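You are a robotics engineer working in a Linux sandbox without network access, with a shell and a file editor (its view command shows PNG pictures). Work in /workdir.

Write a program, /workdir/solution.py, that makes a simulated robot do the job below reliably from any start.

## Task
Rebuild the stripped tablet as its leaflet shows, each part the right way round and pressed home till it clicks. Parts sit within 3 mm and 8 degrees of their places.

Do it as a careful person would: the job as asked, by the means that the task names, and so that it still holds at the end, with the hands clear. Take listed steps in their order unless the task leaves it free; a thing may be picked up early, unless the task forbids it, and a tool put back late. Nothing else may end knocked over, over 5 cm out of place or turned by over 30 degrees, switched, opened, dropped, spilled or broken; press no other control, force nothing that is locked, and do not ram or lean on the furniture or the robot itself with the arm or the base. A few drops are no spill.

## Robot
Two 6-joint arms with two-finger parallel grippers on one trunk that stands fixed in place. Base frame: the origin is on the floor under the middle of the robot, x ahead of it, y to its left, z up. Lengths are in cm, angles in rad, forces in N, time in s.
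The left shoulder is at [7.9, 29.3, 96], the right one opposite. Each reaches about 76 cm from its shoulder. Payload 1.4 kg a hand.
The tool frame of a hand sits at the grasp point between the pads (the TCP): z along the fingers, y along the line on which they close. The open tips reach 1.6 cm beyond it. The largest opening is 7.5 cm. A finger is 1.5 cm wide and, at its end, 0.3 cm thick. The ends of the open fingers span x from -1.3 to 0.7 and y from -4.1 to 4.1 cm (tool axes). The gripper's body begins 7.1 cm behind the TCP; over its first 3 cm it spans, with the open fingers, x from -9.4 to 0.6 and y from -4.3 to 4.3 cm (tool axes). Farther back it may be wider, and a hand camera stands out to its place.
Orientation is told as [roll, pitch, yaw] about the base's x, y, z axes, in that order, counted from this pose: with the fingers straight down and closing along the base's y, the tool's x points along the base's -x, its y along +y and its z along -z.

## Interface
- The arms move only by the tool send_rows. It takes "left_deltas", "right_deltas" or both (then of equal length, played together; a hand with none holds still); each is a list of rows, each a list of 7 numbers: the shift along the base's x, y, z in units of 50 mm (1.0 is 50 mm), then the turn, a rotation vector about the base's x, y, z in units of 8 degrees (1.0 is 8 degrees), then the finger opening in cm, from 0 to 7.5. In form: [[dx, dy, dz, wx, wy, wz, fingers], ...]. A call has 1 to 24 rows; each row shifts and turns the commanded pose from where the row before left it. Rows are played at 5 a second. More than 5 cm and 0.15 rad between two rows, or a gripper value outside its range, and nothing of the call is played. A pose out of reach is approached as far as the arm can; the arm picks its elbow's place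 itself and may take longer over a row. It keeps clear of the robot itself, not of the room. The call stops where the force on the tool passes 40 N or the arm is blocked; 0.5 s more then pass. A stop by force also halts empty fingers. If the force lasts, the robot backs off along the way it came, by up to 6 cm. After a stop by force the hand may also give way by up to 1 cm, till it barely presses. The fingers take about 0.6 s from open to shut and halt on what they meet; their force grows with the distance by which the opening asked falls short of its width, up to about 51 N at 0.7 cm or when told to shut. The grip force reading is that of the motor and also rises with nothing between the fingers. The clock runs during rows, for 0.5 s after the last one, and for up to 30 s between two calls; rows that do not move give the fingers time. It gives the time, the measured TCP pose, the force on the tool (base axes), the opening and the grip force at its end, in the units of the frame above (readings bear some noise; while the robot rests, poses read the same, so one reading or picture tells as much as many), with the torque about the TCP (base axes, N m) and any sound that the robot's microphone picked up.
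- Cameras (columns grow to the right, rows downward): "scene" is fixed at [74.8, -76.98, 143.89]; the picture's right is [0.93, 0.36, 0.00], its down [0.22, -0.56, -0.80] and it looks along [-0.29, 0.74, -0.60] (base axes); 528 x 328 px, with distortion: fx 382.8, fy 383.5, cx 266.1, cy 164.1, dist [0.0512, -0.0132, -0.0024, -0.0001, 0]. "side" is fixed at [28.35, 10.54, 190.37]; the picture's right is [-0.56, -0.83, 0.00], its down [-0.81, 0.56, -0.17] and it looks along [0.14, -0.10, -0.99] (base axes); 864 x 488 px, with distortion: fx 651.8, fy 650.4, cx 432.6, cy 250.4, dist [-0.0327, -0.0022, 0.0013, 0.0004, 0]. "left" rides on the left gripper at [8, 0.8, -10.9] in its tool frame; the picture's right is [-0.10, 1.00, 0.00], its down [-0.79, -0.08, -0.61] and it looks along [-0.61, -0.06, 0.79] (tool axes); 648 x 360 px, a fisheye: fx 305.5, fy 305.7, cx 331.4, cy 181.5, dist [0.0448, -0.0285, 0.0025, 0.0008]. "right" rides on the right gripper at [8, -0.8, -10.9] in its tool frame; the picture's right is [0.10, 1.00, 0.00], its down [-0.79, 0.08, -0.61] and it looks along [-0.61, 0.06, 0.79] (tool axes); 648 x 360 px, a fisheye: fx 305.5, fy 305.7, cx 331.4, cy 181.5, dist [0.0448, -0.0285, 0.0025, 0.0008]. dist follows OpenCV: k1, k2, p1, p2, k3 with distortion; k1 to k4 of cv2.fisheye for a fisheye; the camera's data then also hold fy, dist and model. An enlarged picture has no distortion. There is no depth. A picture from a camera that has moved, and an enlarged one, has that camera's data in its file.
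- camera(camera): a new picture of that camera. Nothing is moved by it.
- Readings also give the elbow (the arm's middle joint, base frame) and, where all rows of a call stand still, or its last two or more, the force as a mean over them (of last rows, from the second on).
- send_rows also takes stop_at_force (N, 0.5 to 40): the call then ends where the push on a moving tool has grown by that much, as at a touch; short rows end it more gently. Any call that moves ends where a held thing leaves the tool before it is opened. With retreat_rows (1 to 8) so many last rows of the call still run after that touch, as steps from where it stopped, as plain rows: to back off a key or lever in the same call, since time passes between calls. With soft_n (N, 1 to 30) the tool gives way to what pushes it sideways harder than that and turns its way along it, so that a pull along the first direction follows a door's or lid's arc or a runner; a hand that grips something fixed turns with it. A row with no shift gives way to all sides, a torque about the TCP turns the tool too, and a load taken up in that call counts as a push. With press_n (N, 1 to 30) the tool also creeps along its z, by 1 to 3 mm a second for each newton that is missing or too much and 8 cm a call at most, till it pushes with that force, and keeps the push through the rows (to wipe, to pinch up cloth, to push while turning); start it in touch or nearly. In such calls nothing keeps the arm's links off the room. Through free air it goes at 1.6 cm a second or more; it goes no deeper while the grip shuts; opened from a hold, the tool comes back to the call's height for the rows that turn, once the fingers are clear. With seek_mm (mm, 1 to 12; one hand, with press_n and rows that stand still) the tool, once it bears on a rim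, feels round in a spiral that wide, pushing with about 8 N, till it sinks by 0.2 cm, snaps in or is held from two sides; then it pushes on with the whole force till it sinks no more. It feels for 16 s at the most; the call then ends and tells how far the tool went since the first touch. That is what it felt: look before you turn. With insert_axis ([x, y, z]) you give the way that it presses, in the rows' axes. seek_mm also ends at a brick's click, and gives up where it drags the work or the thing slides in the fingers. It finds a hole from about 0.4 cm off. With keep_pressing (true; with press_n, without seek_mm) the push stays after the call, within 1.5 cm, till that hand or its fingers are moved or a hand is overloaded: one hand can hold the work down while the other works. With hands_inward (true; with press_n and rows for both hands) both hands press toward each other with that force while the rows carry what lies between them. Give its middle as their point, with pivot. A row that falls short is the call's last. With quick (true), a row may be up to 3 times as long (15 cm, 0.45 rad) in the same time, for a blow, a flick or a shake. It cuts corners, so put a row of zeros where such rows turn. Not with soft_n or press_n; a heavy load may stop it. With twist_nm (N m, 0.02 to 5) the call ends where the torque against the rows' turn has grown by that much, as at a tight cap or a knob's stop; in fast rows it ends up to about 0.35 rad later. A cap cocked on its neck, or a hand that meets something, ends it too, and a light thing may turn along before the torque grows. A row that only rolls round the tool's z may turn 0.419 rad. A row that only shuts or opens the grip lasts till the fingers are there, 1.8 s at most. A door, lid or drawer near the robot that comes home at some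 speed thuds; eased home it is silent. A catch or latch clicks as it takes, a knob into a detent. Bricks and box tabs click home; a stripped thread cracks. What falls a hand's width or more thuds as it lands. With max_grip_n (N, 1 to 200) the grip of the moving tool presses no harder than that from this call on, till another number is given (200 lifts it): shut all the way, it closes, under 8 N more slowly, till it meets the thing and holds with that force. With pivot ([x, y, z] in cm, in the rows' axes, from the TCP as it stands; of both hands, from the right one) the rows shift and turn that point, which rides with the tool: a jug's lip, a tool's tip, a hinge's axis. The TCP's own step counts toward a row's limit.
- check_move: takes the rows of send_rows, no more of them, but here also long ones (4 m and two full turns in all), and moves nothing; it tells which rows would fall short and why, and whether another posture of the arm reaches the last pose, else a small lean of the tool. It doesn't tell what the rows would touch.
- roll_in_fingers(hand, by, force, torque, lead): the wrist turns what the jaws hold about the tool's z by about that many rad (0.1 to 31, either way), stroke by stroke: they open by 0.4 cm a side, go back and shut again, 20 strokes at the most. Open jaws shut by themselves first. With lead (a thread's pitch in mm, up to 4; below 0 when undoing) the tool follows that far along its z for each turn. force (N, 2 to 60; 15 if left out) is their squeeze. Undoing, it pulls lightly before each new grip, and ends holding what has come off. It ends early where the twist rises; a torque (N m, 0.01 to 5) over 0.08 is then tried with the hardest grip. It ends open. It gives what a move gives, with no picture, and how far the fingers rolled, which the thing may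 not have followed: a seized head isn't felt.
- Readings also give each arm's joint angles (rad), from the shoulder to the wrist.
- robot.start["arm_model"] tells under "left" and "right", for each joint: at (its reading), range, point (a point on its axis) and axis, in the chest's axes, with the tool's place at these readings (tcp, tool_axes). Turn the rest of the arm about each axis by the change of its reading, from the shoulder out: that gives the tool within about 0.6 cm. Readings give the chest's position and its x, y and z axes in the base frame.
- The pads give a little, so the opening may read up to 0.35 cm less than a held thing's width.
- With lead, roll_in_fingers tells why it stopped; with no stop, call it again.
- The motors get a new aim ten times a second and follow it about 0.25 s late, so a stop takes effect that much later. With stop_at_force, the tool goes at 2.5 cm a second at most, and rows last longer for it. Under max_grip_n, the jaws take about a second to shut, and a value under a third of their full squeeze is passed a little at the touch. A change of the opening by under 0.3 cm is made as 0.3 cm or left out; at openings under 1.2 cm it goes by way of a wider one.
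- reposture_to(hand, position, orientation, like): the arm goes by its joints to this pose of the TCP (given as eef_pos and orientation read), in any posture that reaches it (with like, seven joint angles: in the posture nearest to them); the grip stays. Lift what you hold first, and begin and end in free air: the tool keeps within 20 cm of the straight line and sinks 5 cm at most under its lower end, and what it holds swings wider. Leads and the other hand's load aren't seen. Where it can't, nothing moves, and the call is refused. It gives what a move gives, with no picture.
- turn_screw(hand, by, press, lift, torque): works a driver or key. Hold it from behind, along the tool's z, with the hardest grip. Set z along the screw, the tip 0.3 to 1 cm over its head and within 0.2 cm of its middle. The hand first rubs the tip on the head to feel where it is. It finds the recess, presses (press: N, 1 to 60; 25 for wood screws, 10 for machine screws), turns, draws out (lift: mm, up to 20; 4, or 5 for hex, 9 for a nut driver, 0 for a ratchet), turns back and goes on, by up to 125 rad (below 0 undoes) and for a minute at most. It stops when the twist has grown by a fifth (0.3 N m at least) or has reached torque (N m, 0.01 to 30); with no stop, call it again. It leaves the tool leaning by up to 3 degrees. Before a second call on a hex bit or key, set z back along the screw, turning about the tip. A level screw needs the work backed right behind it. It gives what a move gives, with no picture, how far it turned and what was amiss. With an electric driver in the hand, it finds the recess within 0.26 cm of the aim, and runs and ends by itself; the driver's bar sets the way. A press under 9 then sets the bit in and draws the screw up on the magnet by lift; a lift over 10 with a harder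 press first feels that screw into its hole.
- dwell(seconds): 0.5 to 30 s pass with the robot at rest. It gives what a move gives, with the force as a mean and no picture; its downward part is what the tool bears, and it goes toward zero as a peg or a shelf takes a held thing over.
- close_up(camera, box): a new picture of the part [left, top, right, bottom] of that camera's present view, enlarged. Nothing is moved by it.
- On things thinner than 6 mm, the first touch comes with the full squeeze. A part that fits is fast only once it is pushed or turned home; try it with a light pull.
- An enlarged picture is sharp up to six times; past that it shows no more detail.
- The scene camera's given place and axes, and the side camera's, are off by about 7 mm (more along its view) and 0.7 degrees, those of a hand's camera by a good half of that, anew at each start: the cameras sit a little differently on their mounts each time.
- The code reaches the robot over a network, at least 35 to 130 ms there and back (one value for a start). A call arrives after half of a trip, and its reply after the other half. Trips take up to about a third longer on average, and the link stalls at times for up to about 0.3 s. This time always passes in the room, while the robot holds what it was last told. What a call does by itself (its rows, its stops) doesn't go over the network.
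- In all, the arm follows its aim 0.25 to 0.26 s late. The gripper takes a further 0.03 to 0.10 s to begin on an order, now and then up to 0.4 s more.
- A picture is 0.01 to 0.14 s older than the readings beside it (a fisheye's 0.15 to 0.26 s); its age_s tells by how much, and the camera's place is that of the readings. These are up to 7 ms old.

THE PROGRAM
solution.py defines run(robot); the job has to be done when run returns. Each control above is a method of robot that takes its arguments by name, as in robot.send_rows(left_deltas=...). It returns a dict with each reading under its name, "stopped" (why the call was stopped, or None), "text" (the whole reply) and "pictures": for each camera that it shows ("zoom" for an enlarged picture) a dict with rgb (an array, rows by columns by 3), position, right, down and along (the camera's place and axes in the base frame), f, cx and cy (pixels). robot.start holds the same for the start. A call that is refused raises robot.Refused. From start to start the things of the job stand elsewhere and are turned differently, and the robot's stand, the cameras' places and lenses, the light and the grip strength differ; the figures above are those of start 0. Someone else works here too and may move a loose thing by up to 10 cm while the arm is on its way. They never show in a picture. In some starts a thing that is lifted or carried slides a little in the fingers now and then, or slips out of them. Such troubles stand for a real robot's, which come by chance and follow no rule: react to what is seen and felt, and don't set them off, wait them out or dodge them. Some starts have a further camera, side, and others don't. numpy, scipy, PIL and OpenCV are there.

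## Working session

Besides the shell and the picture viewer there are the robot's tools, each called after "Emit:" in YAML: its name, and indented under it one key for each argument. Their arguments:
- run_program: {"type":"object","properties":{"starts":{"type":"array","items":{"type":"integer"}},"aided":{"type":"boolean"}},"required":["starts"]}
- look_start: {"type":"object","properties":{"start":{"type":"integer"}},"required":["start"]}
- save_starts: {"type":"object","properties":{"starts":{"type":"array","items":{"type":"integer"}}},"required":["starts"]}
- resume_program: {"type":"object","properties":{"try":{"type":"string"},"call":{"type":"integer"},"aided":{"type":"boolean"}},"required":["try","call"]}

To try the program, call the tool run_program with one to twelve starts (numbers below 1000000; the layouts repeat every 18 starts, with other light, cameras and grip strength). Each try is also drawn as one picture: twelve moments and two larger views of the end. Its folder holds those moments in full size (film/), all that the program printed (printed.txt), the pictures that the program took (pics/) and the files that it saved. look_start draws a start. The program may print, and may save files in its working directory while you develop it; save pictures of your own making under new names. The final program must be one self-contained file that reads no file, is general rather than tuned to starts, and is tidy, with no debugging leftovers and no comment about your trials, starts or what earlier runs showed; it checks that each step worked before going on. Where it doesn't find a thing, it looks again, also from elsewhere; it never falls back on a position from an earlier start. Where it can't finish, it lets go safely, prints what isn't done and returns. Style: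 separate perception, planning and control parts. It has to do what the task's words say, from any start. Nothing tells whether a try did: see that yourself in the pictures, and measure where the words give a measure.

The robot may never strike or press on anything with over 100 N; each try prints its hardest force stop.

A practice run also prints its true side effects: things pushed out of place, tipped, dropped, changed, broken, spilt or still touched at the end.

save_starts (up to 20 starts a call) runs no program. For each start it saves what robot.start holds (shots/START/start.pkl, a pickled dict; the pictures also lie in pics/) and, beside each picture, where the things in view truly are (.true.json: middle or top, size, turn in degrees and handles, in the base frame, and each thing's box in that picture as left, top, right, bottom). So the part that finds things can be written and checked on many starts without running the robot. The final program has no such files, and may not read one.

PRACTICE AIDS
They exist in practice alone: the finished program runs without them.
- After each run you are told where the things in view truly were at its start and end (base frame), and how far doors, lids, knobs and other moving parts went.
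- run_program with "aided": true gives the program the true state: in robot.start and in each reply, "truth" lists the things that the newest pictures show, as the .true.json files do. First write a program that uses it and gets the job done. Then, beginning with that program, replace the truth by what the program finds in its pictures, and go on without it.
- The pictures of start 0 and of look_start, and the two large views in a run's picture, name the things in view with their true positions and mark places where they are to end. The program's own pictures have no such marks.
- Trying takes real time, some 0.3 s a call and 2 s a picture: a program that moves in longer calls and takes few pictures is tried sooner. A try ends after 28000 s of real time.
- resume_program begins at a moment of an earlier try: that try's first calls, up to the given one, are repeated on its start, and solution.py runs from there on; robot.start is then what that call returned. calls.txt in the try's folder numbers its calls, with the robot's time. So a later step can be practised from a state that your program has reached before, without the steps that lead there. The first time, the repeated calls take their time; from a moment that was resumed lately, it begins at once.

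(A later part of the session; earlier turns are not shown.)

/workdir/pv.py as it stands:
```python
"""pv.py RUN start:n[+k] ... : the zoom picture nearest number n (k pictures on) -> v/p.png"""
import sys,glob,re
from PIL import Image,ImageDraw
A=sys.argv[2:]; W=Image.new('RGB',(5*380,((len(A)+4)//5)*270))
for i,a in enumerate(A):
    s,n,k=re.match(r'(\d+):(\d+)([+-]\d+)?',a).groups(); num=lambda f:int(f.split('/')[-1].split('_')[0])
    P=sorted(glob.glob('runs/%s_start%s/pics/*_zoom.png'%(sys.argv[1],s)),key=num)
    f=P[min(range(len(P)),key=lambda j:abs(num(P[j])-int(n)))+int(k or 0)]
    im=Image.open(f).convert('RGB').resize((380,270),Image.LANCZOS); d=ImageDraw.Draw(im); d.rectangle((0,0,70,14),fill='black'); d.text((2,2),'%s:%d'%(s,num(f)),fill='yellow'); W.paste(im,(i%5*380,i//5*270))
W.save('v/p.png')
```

```bash
cd /workdir; cat src/50_skills.py
```

```text
Tolerance = namedtuple("Tolerance", "along across height tilt yaw")     # across is the way the fingers close
WIDE_VIEW = [150, 0, 510, 220]
PARKING = 26, 48, 96            # x, distance from the middle, z


class Skills:
    """What the hands can do with a thing, each under the eye of their cameras."""

    def __init__(self, robot):
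        self.scene, self.ear = Scene(), Ear()
        self.arms = [Arm(robot, side, self.ear) for side in ("left", "right")]
        self.planner = Planner(self.scene, self.arms)
        self.errand = None      # the arm that set out last, and the hand's pose that it made for

    @property
    def shell(self):
        return self.scene.bases["shell"].anchor

    def other(self, arm):
        return self.arms[arm is self.arms[0]]

    # -- getting about

    def park(self, arm):
        x, y, z = PARKING
        y *= np.sign(arm.chain.points[0, 1])
        arm.synchronise()
        above = lifted(arm.tool, np.clip(86 - arm.tool[2, 3], 0, 8))
        arm.travel(arm.chain.solve(above), arm.chain.solve(pose((x, y, z), leaning(np.sign(y) * 0.7, 0))))
        arm.parked = True

    def load(self, arm):
        return next((thing for thing in self.scene.things if thing.holder is arm), None)

    def cruising_height(self, arm, here, hand, anchor):
        """How high the fingertips must be for the hand and its load to pass over all between two poses."""
        load = self.load(arm)
        body = [BULK, *(BLADE + (0, side * (max(arm.width, arm.opening) / 2 + 0.5), 0) for side in (-1, 1))]
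        body = np.vstack(body + ([apply(load.local, load.model.skin[::3])] if load else []))
        start, end = (arm.belief.joints(lifted(T, 3), anchor) for T in (here, hand))
        height = MAT_TOP + 1.0
        for q in np.linspace(start, end, int(np.abs(end - start).max() / 0.06 + apart(here, hand) / 3) + 2):
            T = arm.belief.hand(q, anchor)
            points = apply(T, body)
            height = max(height, T[2, 3] + (self.scene.ceiling(points, 2.2) - points[:, 2]).max())
        return height + (1.3 + 0.06 * load.model.radius if load else 2.5)

    def surface(self, arm, anchor):
        """Raise the fingertips over whatever lies between them."""
        tips = arm.hand(anchor)[None, :3, 3]
        depth = self.scene.ceiling(tips, 0.5)[0] + 0.3 - tips[0, 2]
        if depth > 0:
            arm.sink(-depth - 0.4)

    def go(self, arm, hand, anchor, opening, alone=True):
        """Take the hand to a pose, low over whatever is on the way."""
        self.errand = arm, hand
        if alone and not self.other(arm).parked:
            try:
                self.park(self.other(arm))
            except Setback:     # this arm may be in its way
                self.park(arm)
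                raise
        arm.synchronise()
        if abs(opening - arm.opening) > 0.3:
            self.surface(arm, anchor)
        arm.opening = opening
        here, arm.parked = arm.hand(anchor), False
        if apart(here, hand) > 2.5 or angle_between(here, hand) > 0.3:
            height = self.cruising_height(arm, here, hand, anchor)
            ends = [lifted(T, max(0, height - T[2, 3])) for T in (here, hand)]
            arm.travel(*(arm.belief.joints(T, anchor) for T in ends), 2.8 if self.load(arm) else 4.0)
            if hand[2, 3] > height - 0.3:
                return
        elif hand[2, 3] > here[2, 3] + 1:
            return arm.travel(*(arm.belief.joints(T, anchor) for T in (lifted(here, hand[2, 3] - here[2, 3]), hand)))
        self.glide(arm, hand, anchor)

    def glide(self, arm, hand, anchor):
        tool = arm.belief.tool(hand, anchor)
        if arm.chain.inverse(tool)[1] < 0.3:
            raise Setback("out of reach")
        arm.glide(arm.chain.solve(tool))

    def servo(self, arm, anchor, look, target, point, tolerance, hover=0.0, tries=14, done=lambda: False):
        """Look and step till a point of the hand (in its own frame) is where target() wants it, or till done().
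        With `hover` it ends that much higher, on the arc along which the shoulder will lower it."""
        gain, last, misses = np.ones(6), np.zeros(6), []
        for count in range(tries + 1):
            look()
            if done():
                return
            tool = arm.belief.tool(target(), anchor, q=arm.q)
            if arm.chain.inverse(tool)[1] < 0.3:
                raise Setback("out of reach")
            goal, lever = arm.chain.solve(tool), arm.lever(anchor, point)
            spin = arm.chain.jacobian(arm.q)[3:]
            if np.linalg.norm(np.r_[lever[:2], 8 * spin] @ (goal - arm.q)) > (2.8 if hover else 1.2):
                raise Setback("the work is not where it was")
            across = unit(arm.tool[:3, 1] * (1, 1, 0))
            weights = np.vstack([np.cross(across, (0, 0, 1)) @ lever / tolerance.along,
                                 across @ lever / tolerance.across, spin[:2] / tolerance.tilt, spin[2] / tolerance.yaw])
            if hover:
                weights -= np.outer(weights[:, 1], lever[2] / lever[2, 1])
            error, excess = weights @ (goal - arm.q), lever[2] @ (arm.q - goal) - hover
            LOG("      servo", (error * (tolerance.along, tolerance.across, tolerance.tilt, tolerance.tilt, tolerance.yaw)).round(3), "z %.2f" % excess, "|e| %.1f" % np.linalg.norm(error))  # DEV
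            level = abs(excess) < tolerance.height * (1 + 0.04 * count)
            if count == tries and hover and np.linalg.norm(error) > 4:
                raise Setback("the hand can't be steered to its place")
            if np.linalg.norm(error) < 1.2 + 0.05 * count and level or count == tries:
                return
            misses.append(np.linalg.norm(error))
            if hover and len(misses) > 3 and min(misses[-4:]) > max(2.0, 0.75 * max(misses[-4:])):
                hover, excess, level, misses = hover + 0.3, excess - 0.3, False, []     # something may be in the way
            steps, wrist = np.zeros(6), weights[:, 3:]
            steps[3:] = np.linalg.solve(wrist.T @ wrist + 100 * np.eye(3), wrist.T @ error)
            strayed = abs(excess) > 1.5 or abs(goal[2] - arm.q[2]) > 0.05
            if np.linalg.norm(error - weights @ steps) > 0.9 + 0.04 * count or strayed:
                goal[1] += hover / lever[2, 1]
                arm.glide(goal)
                gain, last = np.ones(6), np.zeros(6)
                if np.abs(arm.q - goal).max() > 0.08:
                    raise Setback("the hand has met something")
            elif not level:
                sunk = arm.sink(excess)
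                if hover and excess > 0.5 and sunk < 0.2 * excess:
                    raise Setback("the hand has met something")
            else:
                stuck = (steps * last > 0) & (np.abs(steps) > 0.6 * np.abs(last))
                gain, last = np.where(stuck, np.minimum(1.6 * gain, 3.0), 1.0), steps
                arm.nudge(steps + np.clip((gain - 1) * steps, -0.005, 0.005))

    # -- looking

    def view(self, arm, anchor, reach, skip=(), box=CLOSE_VIEW, limit=2.5):
        """Take a picture and tell the arm where it is. Returns the picture and whether the anchor showed.
        A surprise is looked at twice, as the arm may have been swaying. If it stays and is beyond
        the limit, it is the anchor that has moved."""
        jumps = []
        while len(jumps) < 2:
            picture = arm.picture(box)
            sighting = self.scene.sight(arm, picture, anchor, skip, reach)
            if sighting is None:
                return picture, False
            (hand, covariance), believed = sighting, arm.hand(anchor)
            jumps.append((hand - believed)[:2, 3])
            jump, doubt = np.linalg.norm(jumps[-1]), arm.belief.doubt(arm.q, anchor)[:2].max()
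            if jump < 3 * doubt:
                break
            LOG("   JUMP", unstep(inv(believed) @ hand), "doubt %.2f" % doubt)  # DEV
            arm.dwell(0.7)
        else:
            sway = np.linalg.norm(jumps[1] - jumps[0])
            covariance = covariance + np.diag(np.repeat([sway, sway / 25], 3) ** 2)
            jump = max(0, jump - 2 * sway)
            anchor.jolt(jump)
        if arm.belief.knows(anchor) and jump + 8 * abs(yaw_of(hand @ inv(believed))) > limit * (1 + doubt):
            self.scene.move_anchor(anchor, believed @ inv(hand) @ anchor.pose, 1.0)
            raise Setback("the shell or a tray has moved")
        arm.belief.note(arm.q, anchor, hand, covariance)
        return picture, True

    def follow_creep(self):
        """Guess the shell's or a tray's pose anew when many small pushes have added up."""
        for arm, base in itertools.product(self.arms, self.scene.bases.values()):
            T = arm.hand(Anchor(base.pose)) @ inv(arm.hand(base.anchor)) @ base.pose
            if misfit(base.model, T, base.pose) > 4:
                LOG("   CREPT", base.kind, unstep(inv(base.pose) @ T))  # DEV
                self.scene.move_anchor(base.anchor, T, 0)
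                base.anchor.renew()

    def observe(self, arm, thing, reach=3.0, sure=False):
        """Take a picture and update where a lying thing is, and the hand with it. Returns how well it showed.
        One that doesn't show is looked for, unless it is sure to be where it was."""
        picture, grounded = self.view(arm, thing.anchor, reach, [thing])
        score, local, firm = self.scene.track(arm, picture, thing, grounded)
        if score < 0.6 and not sure:
            thing.lost = True
            found = self.scene.hunt(picture, arm.camera(thing.anchor), thing, thing.pose[:3, 3],
                                    max(4.0, 0.7 * reach), score < 0.45)
            if found and found[0][0] > max(0.55, score + 0.1):
                thing.rest(thing.anchor, found[0][1], False)
                score, local, firm = self.scene.track(arm, picture, thing, grounded)
            if score < 0.45:
                raise Setback(f"the {thing.kind} is not where it was")
        if score > 0.45:
            thing.local, thing.firm, thing.lost = local, firm, False
            self.check_way(arm, picture, thing)
        return score

    def inspect(self, arm, thing):
        """Take a picture and update where the hand is, and a held thing in it."""
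        self.check_grip(arm, thing)
        picture, _ = self.view(arm, thing.anchor, 4.0 * (thing.kind != "cover"))
        result = self.scene.measure(arm, picture, thing, thing.grasped, (0.08, 0.08, 0.02, 0.02, 0.02, 0.04), 0.2)
        if result.score < 0.6 or misfit(thing.model, result.pose, thing.grasped) > 0.12:
            loose = self.scene.measure(arm, picture, thing, thing.grasped, (0.5, 0.5, 0.15, 0.15, 0.15, 0.1), 0.9)
            if loose.score > max(0.45, result.score + 0.03):
                LOG("   SLID", unstep(inv(thing.grasped) @ loose.pose))  # DEV
                result, thing.grasped = loose, loose.pose
        if result.score > 0.45:
            thing.local = result.pose
            self.check_way(arm, picture, thing)

    def take_post(self, eye, alone):
        """Take a hand to where it sees the cover and the shell under it."""
        self.go(eye, self.planner.post(eye, self.other(eye)), self.shell, OPEN, alone)
        eye.relax()

    def watch(self, eye, thing):
        """Update where the cover is, which hides the shell from a hand above it, by a view from the side."""
        if eye.parked:
            self.take_post(eye, False)
        picture, _ = self.view(eye, self.shell, 3.0)

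        def best_fit(guesses):
            sigma = 1, 1, 0.5, 0.05, 0.05, 0.05
            return max((self.scene.measure(eye, picture, thing, inv(self.shell.pose) @ T, sigma, slack)
                        for T in guesses for slack in (0.4, 1.5)), key=lambda r: r.score)

        result = best_fit([thing.pose])
        if result.score < 0.55:
            yaws = yaw_of(thing.pose) + np.linspace(-0.2, 0.2, 5)
            found = search(picture, eye.camera(self.shell), [(thing.model, np.eye(4))], thing.pose[:3, 3], 8, yaws, 3)
            result = best_fit([thing.pose] + [T for _, T in found])
        if result.score < 0.4:
            raise Setback(f"the {thing.kind} does not show")
        if thing.holder:
            hand, noise = self.shell.pose @ result.pose @ inv(thing.local), np.diag(np.repeat([0.01, 0.001], 3) ** 2)
            thing.holder.belief.note(thing.holder.q, self.shell, hand, noise)
        else:
            thing.local = result.pose
        LOG("   watch", unstep(result.pose), TRUTH(thing))  # DEV
        self.check_way(eye, picture, thing)
        return result.score

    def check_way(self, arm, picture, thing):
        """Turn a thing's pose half round if its print keeps showing that way."""
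        T = inv(arm.camera(thing.anchor)) @ thing.pose
        if thing.kind in SYMMETRY or thing.toppled or thing.kind == "cover" and T[2, 3] < 27:
            return      # from near by, the marks in the cover's corners are out of sight
        vote = way_round(picture, thing.model, T)
        thing.doubts = thing.doubts + 1 if vote < -0.15 else 0
        LOG("   WAY %.2f" % vote, thing.kind) if vote < 0.1 else 0  # DEV
        if thing.doubts >= 3:
            thing.local = thing.grasped = thing.local @ flat(0, 0, 0, np.pi)
            thing.doubts = 0
            raise Setback(f"the {thing.kind} is the other way round")

    def check_grip(self, arm, thing):
        if abs(arm.width - thing.width) > 0.3:
            arm.fingers(0)
        if arm.width < min(HANDLING[thing.kind].size or thing.model.size[:2]) - 0.55:
            thing.rest(thing.anchor, levelled(thing.pose, MAT_TOP), False)
            thing.lost = True
            raise Setback(f"the {thing.kind} is not in the fingers")

    def look_at(self, point, anchor, distance, box=CLOSE_VIEW, **choice):
        """Take a hand to where it sees a point. Returns the arm, its picture and whether the anchor showed."""
        vantage = self.planner.vantage(point, anchor, distance, **choice)
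        if vantage is None:
            raise Setback("nowhere to look from")
        arm, hand = vantage
        self.go(arm, hand, anchor, OPEN)
        return arm, *self.view(arm, anchor, 11.0, box=box)

    # -- handling

    def pick(self, hold, thing):
        """Close the fingers on a thing, and find how it sits in them."""
        arm, grip, anchor, model = hold.arm, hold.grip, thing.anchor, thing.model
        planned = hold.pose @ grip.hand
        hover, gap = thing.top - apply(planned, BLADE[:4])[:, 2].min() + 0.5, (hold.opening - grip.width) / 2
        middle = np.array([-FINGER_END / 2, 0, 0])

        def target():
            swing = turn((0, 0, yaw_of(thing.pose @ inv(hold.pose))))
            return pose(apply(thing.pose @ inv(hold.pose), planned[:3, 3]), swing @ planned[:3, :3])

        def look(reach=3.0):
            self.observe(arm, thing, reach)
            if misfit(model, thing.pose, hold.pose) > 2.0 or tilt_of(thing.pose @ inv(hold.pose)) > 0.22:
                raise Setback(f"the {thing.kind} has moved")

        self.go(arm, lifted(target(), hover + 3), anchor, hold.opening)
        look(11.0)
        now = self.planner.hold(arm, thing, grip, thing.pose, anchor, True)
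        if now is None or now.cost > hold.cost + 3:
            raise Setback(f"the {thing.kind} can't be taken as planned")
        self.glide(arm, lifted(target(), hover), anchor)
        tilt, along = min(0.06, 0.15 / grip.width), 0.12 if thing.kind == "motor" else 0.2
        self.servo(arm, anchor, look, target, middle, Tolerance(along, min(0.2, 0.4 * gap), 0.3, tilt, 0.04), hover)
        excess, tips = arm.hand(anchor)[2, 3] - target()[2, 3], fingertips(target(), hold.opening)
        if (self.scene.ground(tips, [thing]) - tips[:, 2]).max() > -0.08:
            arm.sink(excess + 0.35, True)     # a thin part on flat ground is taken with the tips on that ground
        else:
            arm.sink(excess)
            self.servo(arm, anchor, look, lambda: lifted(target(), -0.09), middle,
                       Tolerance(1.6 * along, 0.25, 0.2, 2 * tilt, 0.08), tries=5)
        self.close(arm, thing, hold)
        arm.sink(-0.9)
        self.check_grip(arm, thing)

    def close(self, arm, thing, hold):
        arm.fingers(0, max_grip_n=40 if thing.kind == "cover" else 22)
        try:
            if abs(arm.width - hold.grip.width + 0.1) > 0.4:
                raise Setback(f"the fingers missed the {thing.kind}")
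            hand = arm.hand(thing.anchor)
            across = unit(hand[:3, 1] * (1, 1, 0))
            centred = pose(across * (across @ (hand[:3, 3] - thing.pose[:3, 3]))) @ thing.pose
            thing.rest(thing.anchor, centred, thing.firm)
            self.observe(arm, thing, sure=True)
        except Setback:
            arm.fingers(hold.opening)
            arm.sink(-1.5)
            raise
        thing.local = thing.grasped = inv(arm.hand(thing.anchor)) @ thing.pose
        thing.holder, thing.width, thing.haunts = arm, arm.width, []
        LOG("   closed w %.2f" % arm.width, "tips at", inv(thing.local)[:3, 3])  # DEV

    def place(self, hold, thing, anchor, allowed, watched=False):
        """Put a held thing down at the hold's pose, with no corner farther off than allowed.
        One that its seat catches is let go at once, since lifting it would lift the shell."""
        arm, model = hold.arm, thing.model
        thing.anchor, floor = anchor, apply(hold.pose, model.corners)[:, 2].min()
        tips = fingertips(hold.pose @ inv(thing.local), arm.width)
        drop = np.clip((self.scene.ground(tips) - tips[:, 2]).max(), 0, 0.5)    # the fingertips land first by so much
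        goal, hover = lifted(hold.pose, drop), 0.5 + 0.03 * model.radius
        tolerance = Tolerance(0.45 * allowed, 0.45 * allowed, 0.22, min(0.05, max(0.2, 0.4 * allowed) / model.radius),
                              0.4 * allowed / model.radius)

        def target():
            return goal @ inv(thing.local)

        def gap():
            return apply(thing.pose, model.corners)[:, 2].min() - floor - drop

        def look():
            self.watch(self.other(arm), thing) if watched else self.inspect(arm, thing)

        def caught():
            return self.ear.latched and gap() < 0.3

        def land():
            for leniency in (1, 1.1, 1.2, 1.3, 4):
                self.servo(arm, anchor, look, target, thing.local[:3, 3], tolerance, hover, done=caught)
                for _ in range(0 if caught() else 3):
                    arm.sink(gap() + 0.13 + 1.5 * arm.belief.doubt(arm.q, anchor)[2], True)
                    look()
                    LOG("   landed", unstep(inv(goal) @ thing.pose), "gap %.2f drop %.2f" % (gap(), drop))  # DEV
                    if gap() < 0.13:
                        break
                if caught() or misfit(model, thing.pose, goal) < allowed * leniency:
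                    return
                arm.sink(gap() - hover)
            raise Setback(f"the {thing.kind} could not be laid in its place")

        if watched:
            self.inspect(arm, thing)
        doubt = arm.belief.doubt(arm.belief.joints(target(), anchor), anchor)[2]
        self.go(arm, lifted(target(), hover + (4.5 if watched else min(2.5, 1.2 + 3 * doubt))), anchor, 0.0)
        look()
        self.glide(arm, lifted(target(), hover), anchor)
        try:
            land()
        except Setback:
            if not caught():
                raise
        T = levelled(thing.pose, floor)
        arm.fingers(hold.opening)
        thing.rest(anchor, T, thing.kind != "cover")
        anchor.jolt(0.1)
        arm.sink(HANDLING[thing.kind].tips - model.high[2] - 0.9)
        self.watch(self.other(arm), thing) if watched else self.observe(arm, thing)
        LOG("   lies", unstep(inv(levelled(goal, floor)) @ thing.pose))  # DEV
        return arm

    def turn_back(self, thing, hold, hand, anchor):
        """Take a toppled part, turn the hand to a pose low over the mat and let it go there."""
        arm = hold.arm
        self.pick(hold, thing)
        thing.anchor = anchor
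        self.go(arm, lifted(hand, 2.5), anchor, 0.0)
        self.inspect(arm, thing)
        self.glide(arm, lifted(hand, 0.8), anchor)
        arm.sink(1.0, True)
        self.check_grip(arm, thing)
        thing.rest(anchor, thing.pose, False)
        thing.lost = True
        arm.fingers(arm.width + 1.5)
        arm.sink(-2.5)

    def touch(self, poke, thing, point, look, precision):
        """Set closed fingers lightly on a point of a thing."""
        arm, anchor = poke.arm, thing.anchor
        offset = pose(-point()) @ poke.hand

        def target():
            return pose(point()) @ offset

        near = apart(arm.hand(anchor), target()) < 2.5
        if near:
            self.surface(arm, anchor)
            arm.fingers(0)
        self.go(arm, lifted(target(), 0.8 if near else 3.0), anchor, 0.0)
        if not near:
            look()
            self.glide(arm, lifted(target(), 0.8), anchor)
        self.servo(arm, anchor, look, target, poke.tip, Tolerance(precision, precision, 0.45, 0.1, 0.2), 0.8)
        arm.sink(arm.hand(anchor)[2, 3] - target()[2, 3] + 0.35, True)
        return -arm.lever(anchor, poke.tip)[2] / STIFFNESS      # the aim's offset for each newton downwards

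    def press(self, thing, spot, forces, prefer):
        """Push a thing down at a spot in short, ever firmer strokes till it clicks."""
        def point():
            return apply(thing.pose, (*spot, thing.model.height(np.array([spot], float))[0]))

        def look():
            self.view(poke.arm, thing.anchor, 3.0)

        poke = self.planner.poke(thing, point(), max(forces), prefer)
        if poke is None:
            raise Setback(f"the {thing.kind} is out of reach")
        arm, clicks = poke.arm, self.ear.clicks
        newton = self.touch(poke, thing, point, look, min(0.3, 0.15 * thing.model.size[:2].min()))
        base = arm.q + arm.lead(SHOULDER)
        try:
            arm.ramp(base + 5 * newton, 2)
            for force in itertools.takewhile(lambda _: self.ear.clicks == clicks, forces):
                aims = [base + share * newton for share in (0.5 * force, force, force, force, 0.5 * force, 5)]
                arm.send(aims, quick=True)
                LOG("   pushed", force, "lag %.1f" % np.linalg.norm(arm.chain.forward(aims[1])[:3, 3] - arm.tool[:3, 3]), "tip", apply(inv(thing.pose) @ arm.hand(thing.anchor), poke.tip))  # DEV
            arm.ramp(arm.rest(), 2)
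            arm.sink(-1.2)
        except Setback:     # the arm could push no harder and has drawn back
            self.planner.snags.append(self.errand)
            thing.anchor.jolt(1.0)
        thing.anchor.jolt(0.4)
        return arm

    def slide(self, thing, choices, shift, force, look):
        """Move a thing along under a fingertip, set on the handiest spot of the first
        choice that has any within reach. Returns the arm and how far the fingertip went."""
        for spots in choices:
            spots = np.c_[spots, thing.model.height(np.array(spots, float))]
            pokes = [(self.planner.poke(thing, apply(thing.pose, spot), force, shift=shift), spot) for spot in spots]
            poke, spot = min(pokes, key=lambda item: item[0].cost if item[0] else np.inf)
            if poke:
                break
        else:
            raise Setback(f"the {thing.kind} is out of reach")
        arm, anchor = poke.arm, thing.anchor
        LOG("   slide", thing.kind, arm.side, "spot", spot, "shift", shift, "pitch %.0f" % np.degrees(tilt_of(poke.hand @ pose(rot=DOWN))))  # DEV
        newton = self.touch(poke, thing, lambda: apply(thing.pose, spot), lambda: look(arm), 0.35)
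        start = arm.hand(anchor)
        goal = arm.belief.joints(pose(shift) @ start, anchor)
        drag = 0.5 * unit(shift) @ arm.lever(anchor, poke.tip) / STIFFNESS      # against the friction on the ground
        arm.ramp(arm.q + arm.lead(SHOULDER) + force * newton, 3)
        arm.glide(goal, 0.6, force * (newton + drag))
        for _ in range(3):
            went = (apply(arm.hand(anchor), poke.tip) - apply(start, poke.tip))
            LOG("   went", went, "hand turned", rotvec(arm.hand(anchor)[:3, :3] @ start[:3, :3].T), "lag", arm.aim - arm.q)  # DEV
            if np.linalg.norm(shift - went) < 0.8:
                break
            arm.ramp(arm.aim + goal - arm.q, 4)
        went = (apply(arm.hand(anchor), poke.tip) - apply(start, poke.tip)) * (1, 1, 0)
        arm.ramp(arm.rest(), 2)
        arm.sink(-2.0)
        return arm, went

    def drag(self, thing, shift):
        """Slide a loose thing to where it can be taken."""
        grid = np.array(list(itertools.product((-1, 0, 1), repeat=2)))
        choices = [np.unique(grid * np.maximum(thing.model.size[:2] / 2 - inset, 0), axis=0) for inset in (1.3, 0.55)]
        arm, went = self.slide(thing, choices, shift, 6, lambda arm: self.observe(arm, thing))
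        thing.rest(thing.anchor, pose(went) @ thing.pose, False)
        thing.shifts += 1
        self.observe(arm, thing)
        LOG("   dragged to", thing.pose[:3, 3], "yaw %.0f tilt %.0f" % (np.degrees(yaw_of(thing.pose)), np.degrees(tilt_of(thing.pose))))  # DEV
```

```bash
cd /workdir; python pv.py 054 200:169-3 200:169-2 200:169-1 200:169 200:169+1 200:235-3 200:235-2 200:235-1 200:235 200:235+1 201:127-3 201:127-2 201:127-1 201:127 201:130 211:122-3 211:122-2 211:122-1 211:122 211:125; cp v/p.png v/p1.png; python pv.py 054 202:499-3 202:499-2 202:499-1 202:499 202:502 202:610-3 202:610-2 202:610-1 202:610 202:611 206:146-3 206:146-2 206:146-1 206:146 206:150  206:1179-3 206:1179-2 206:1179-1 206:1179 206:1182; cp v/p.png v/p2.png; python pv.py 054 206:1211-3 206:1211-2 206:1211-1 206:1211 206:1214 210:462-4 210:462-3 210:462-2 210:462-1 210:462 210:480 210:520 210:560 210:602 210:602+1 211:1248-4 211:1248-3 211:1248-2 211:1248-1 211:1248; cp v/p.png v/p3.png
```

```text
(no output)
```

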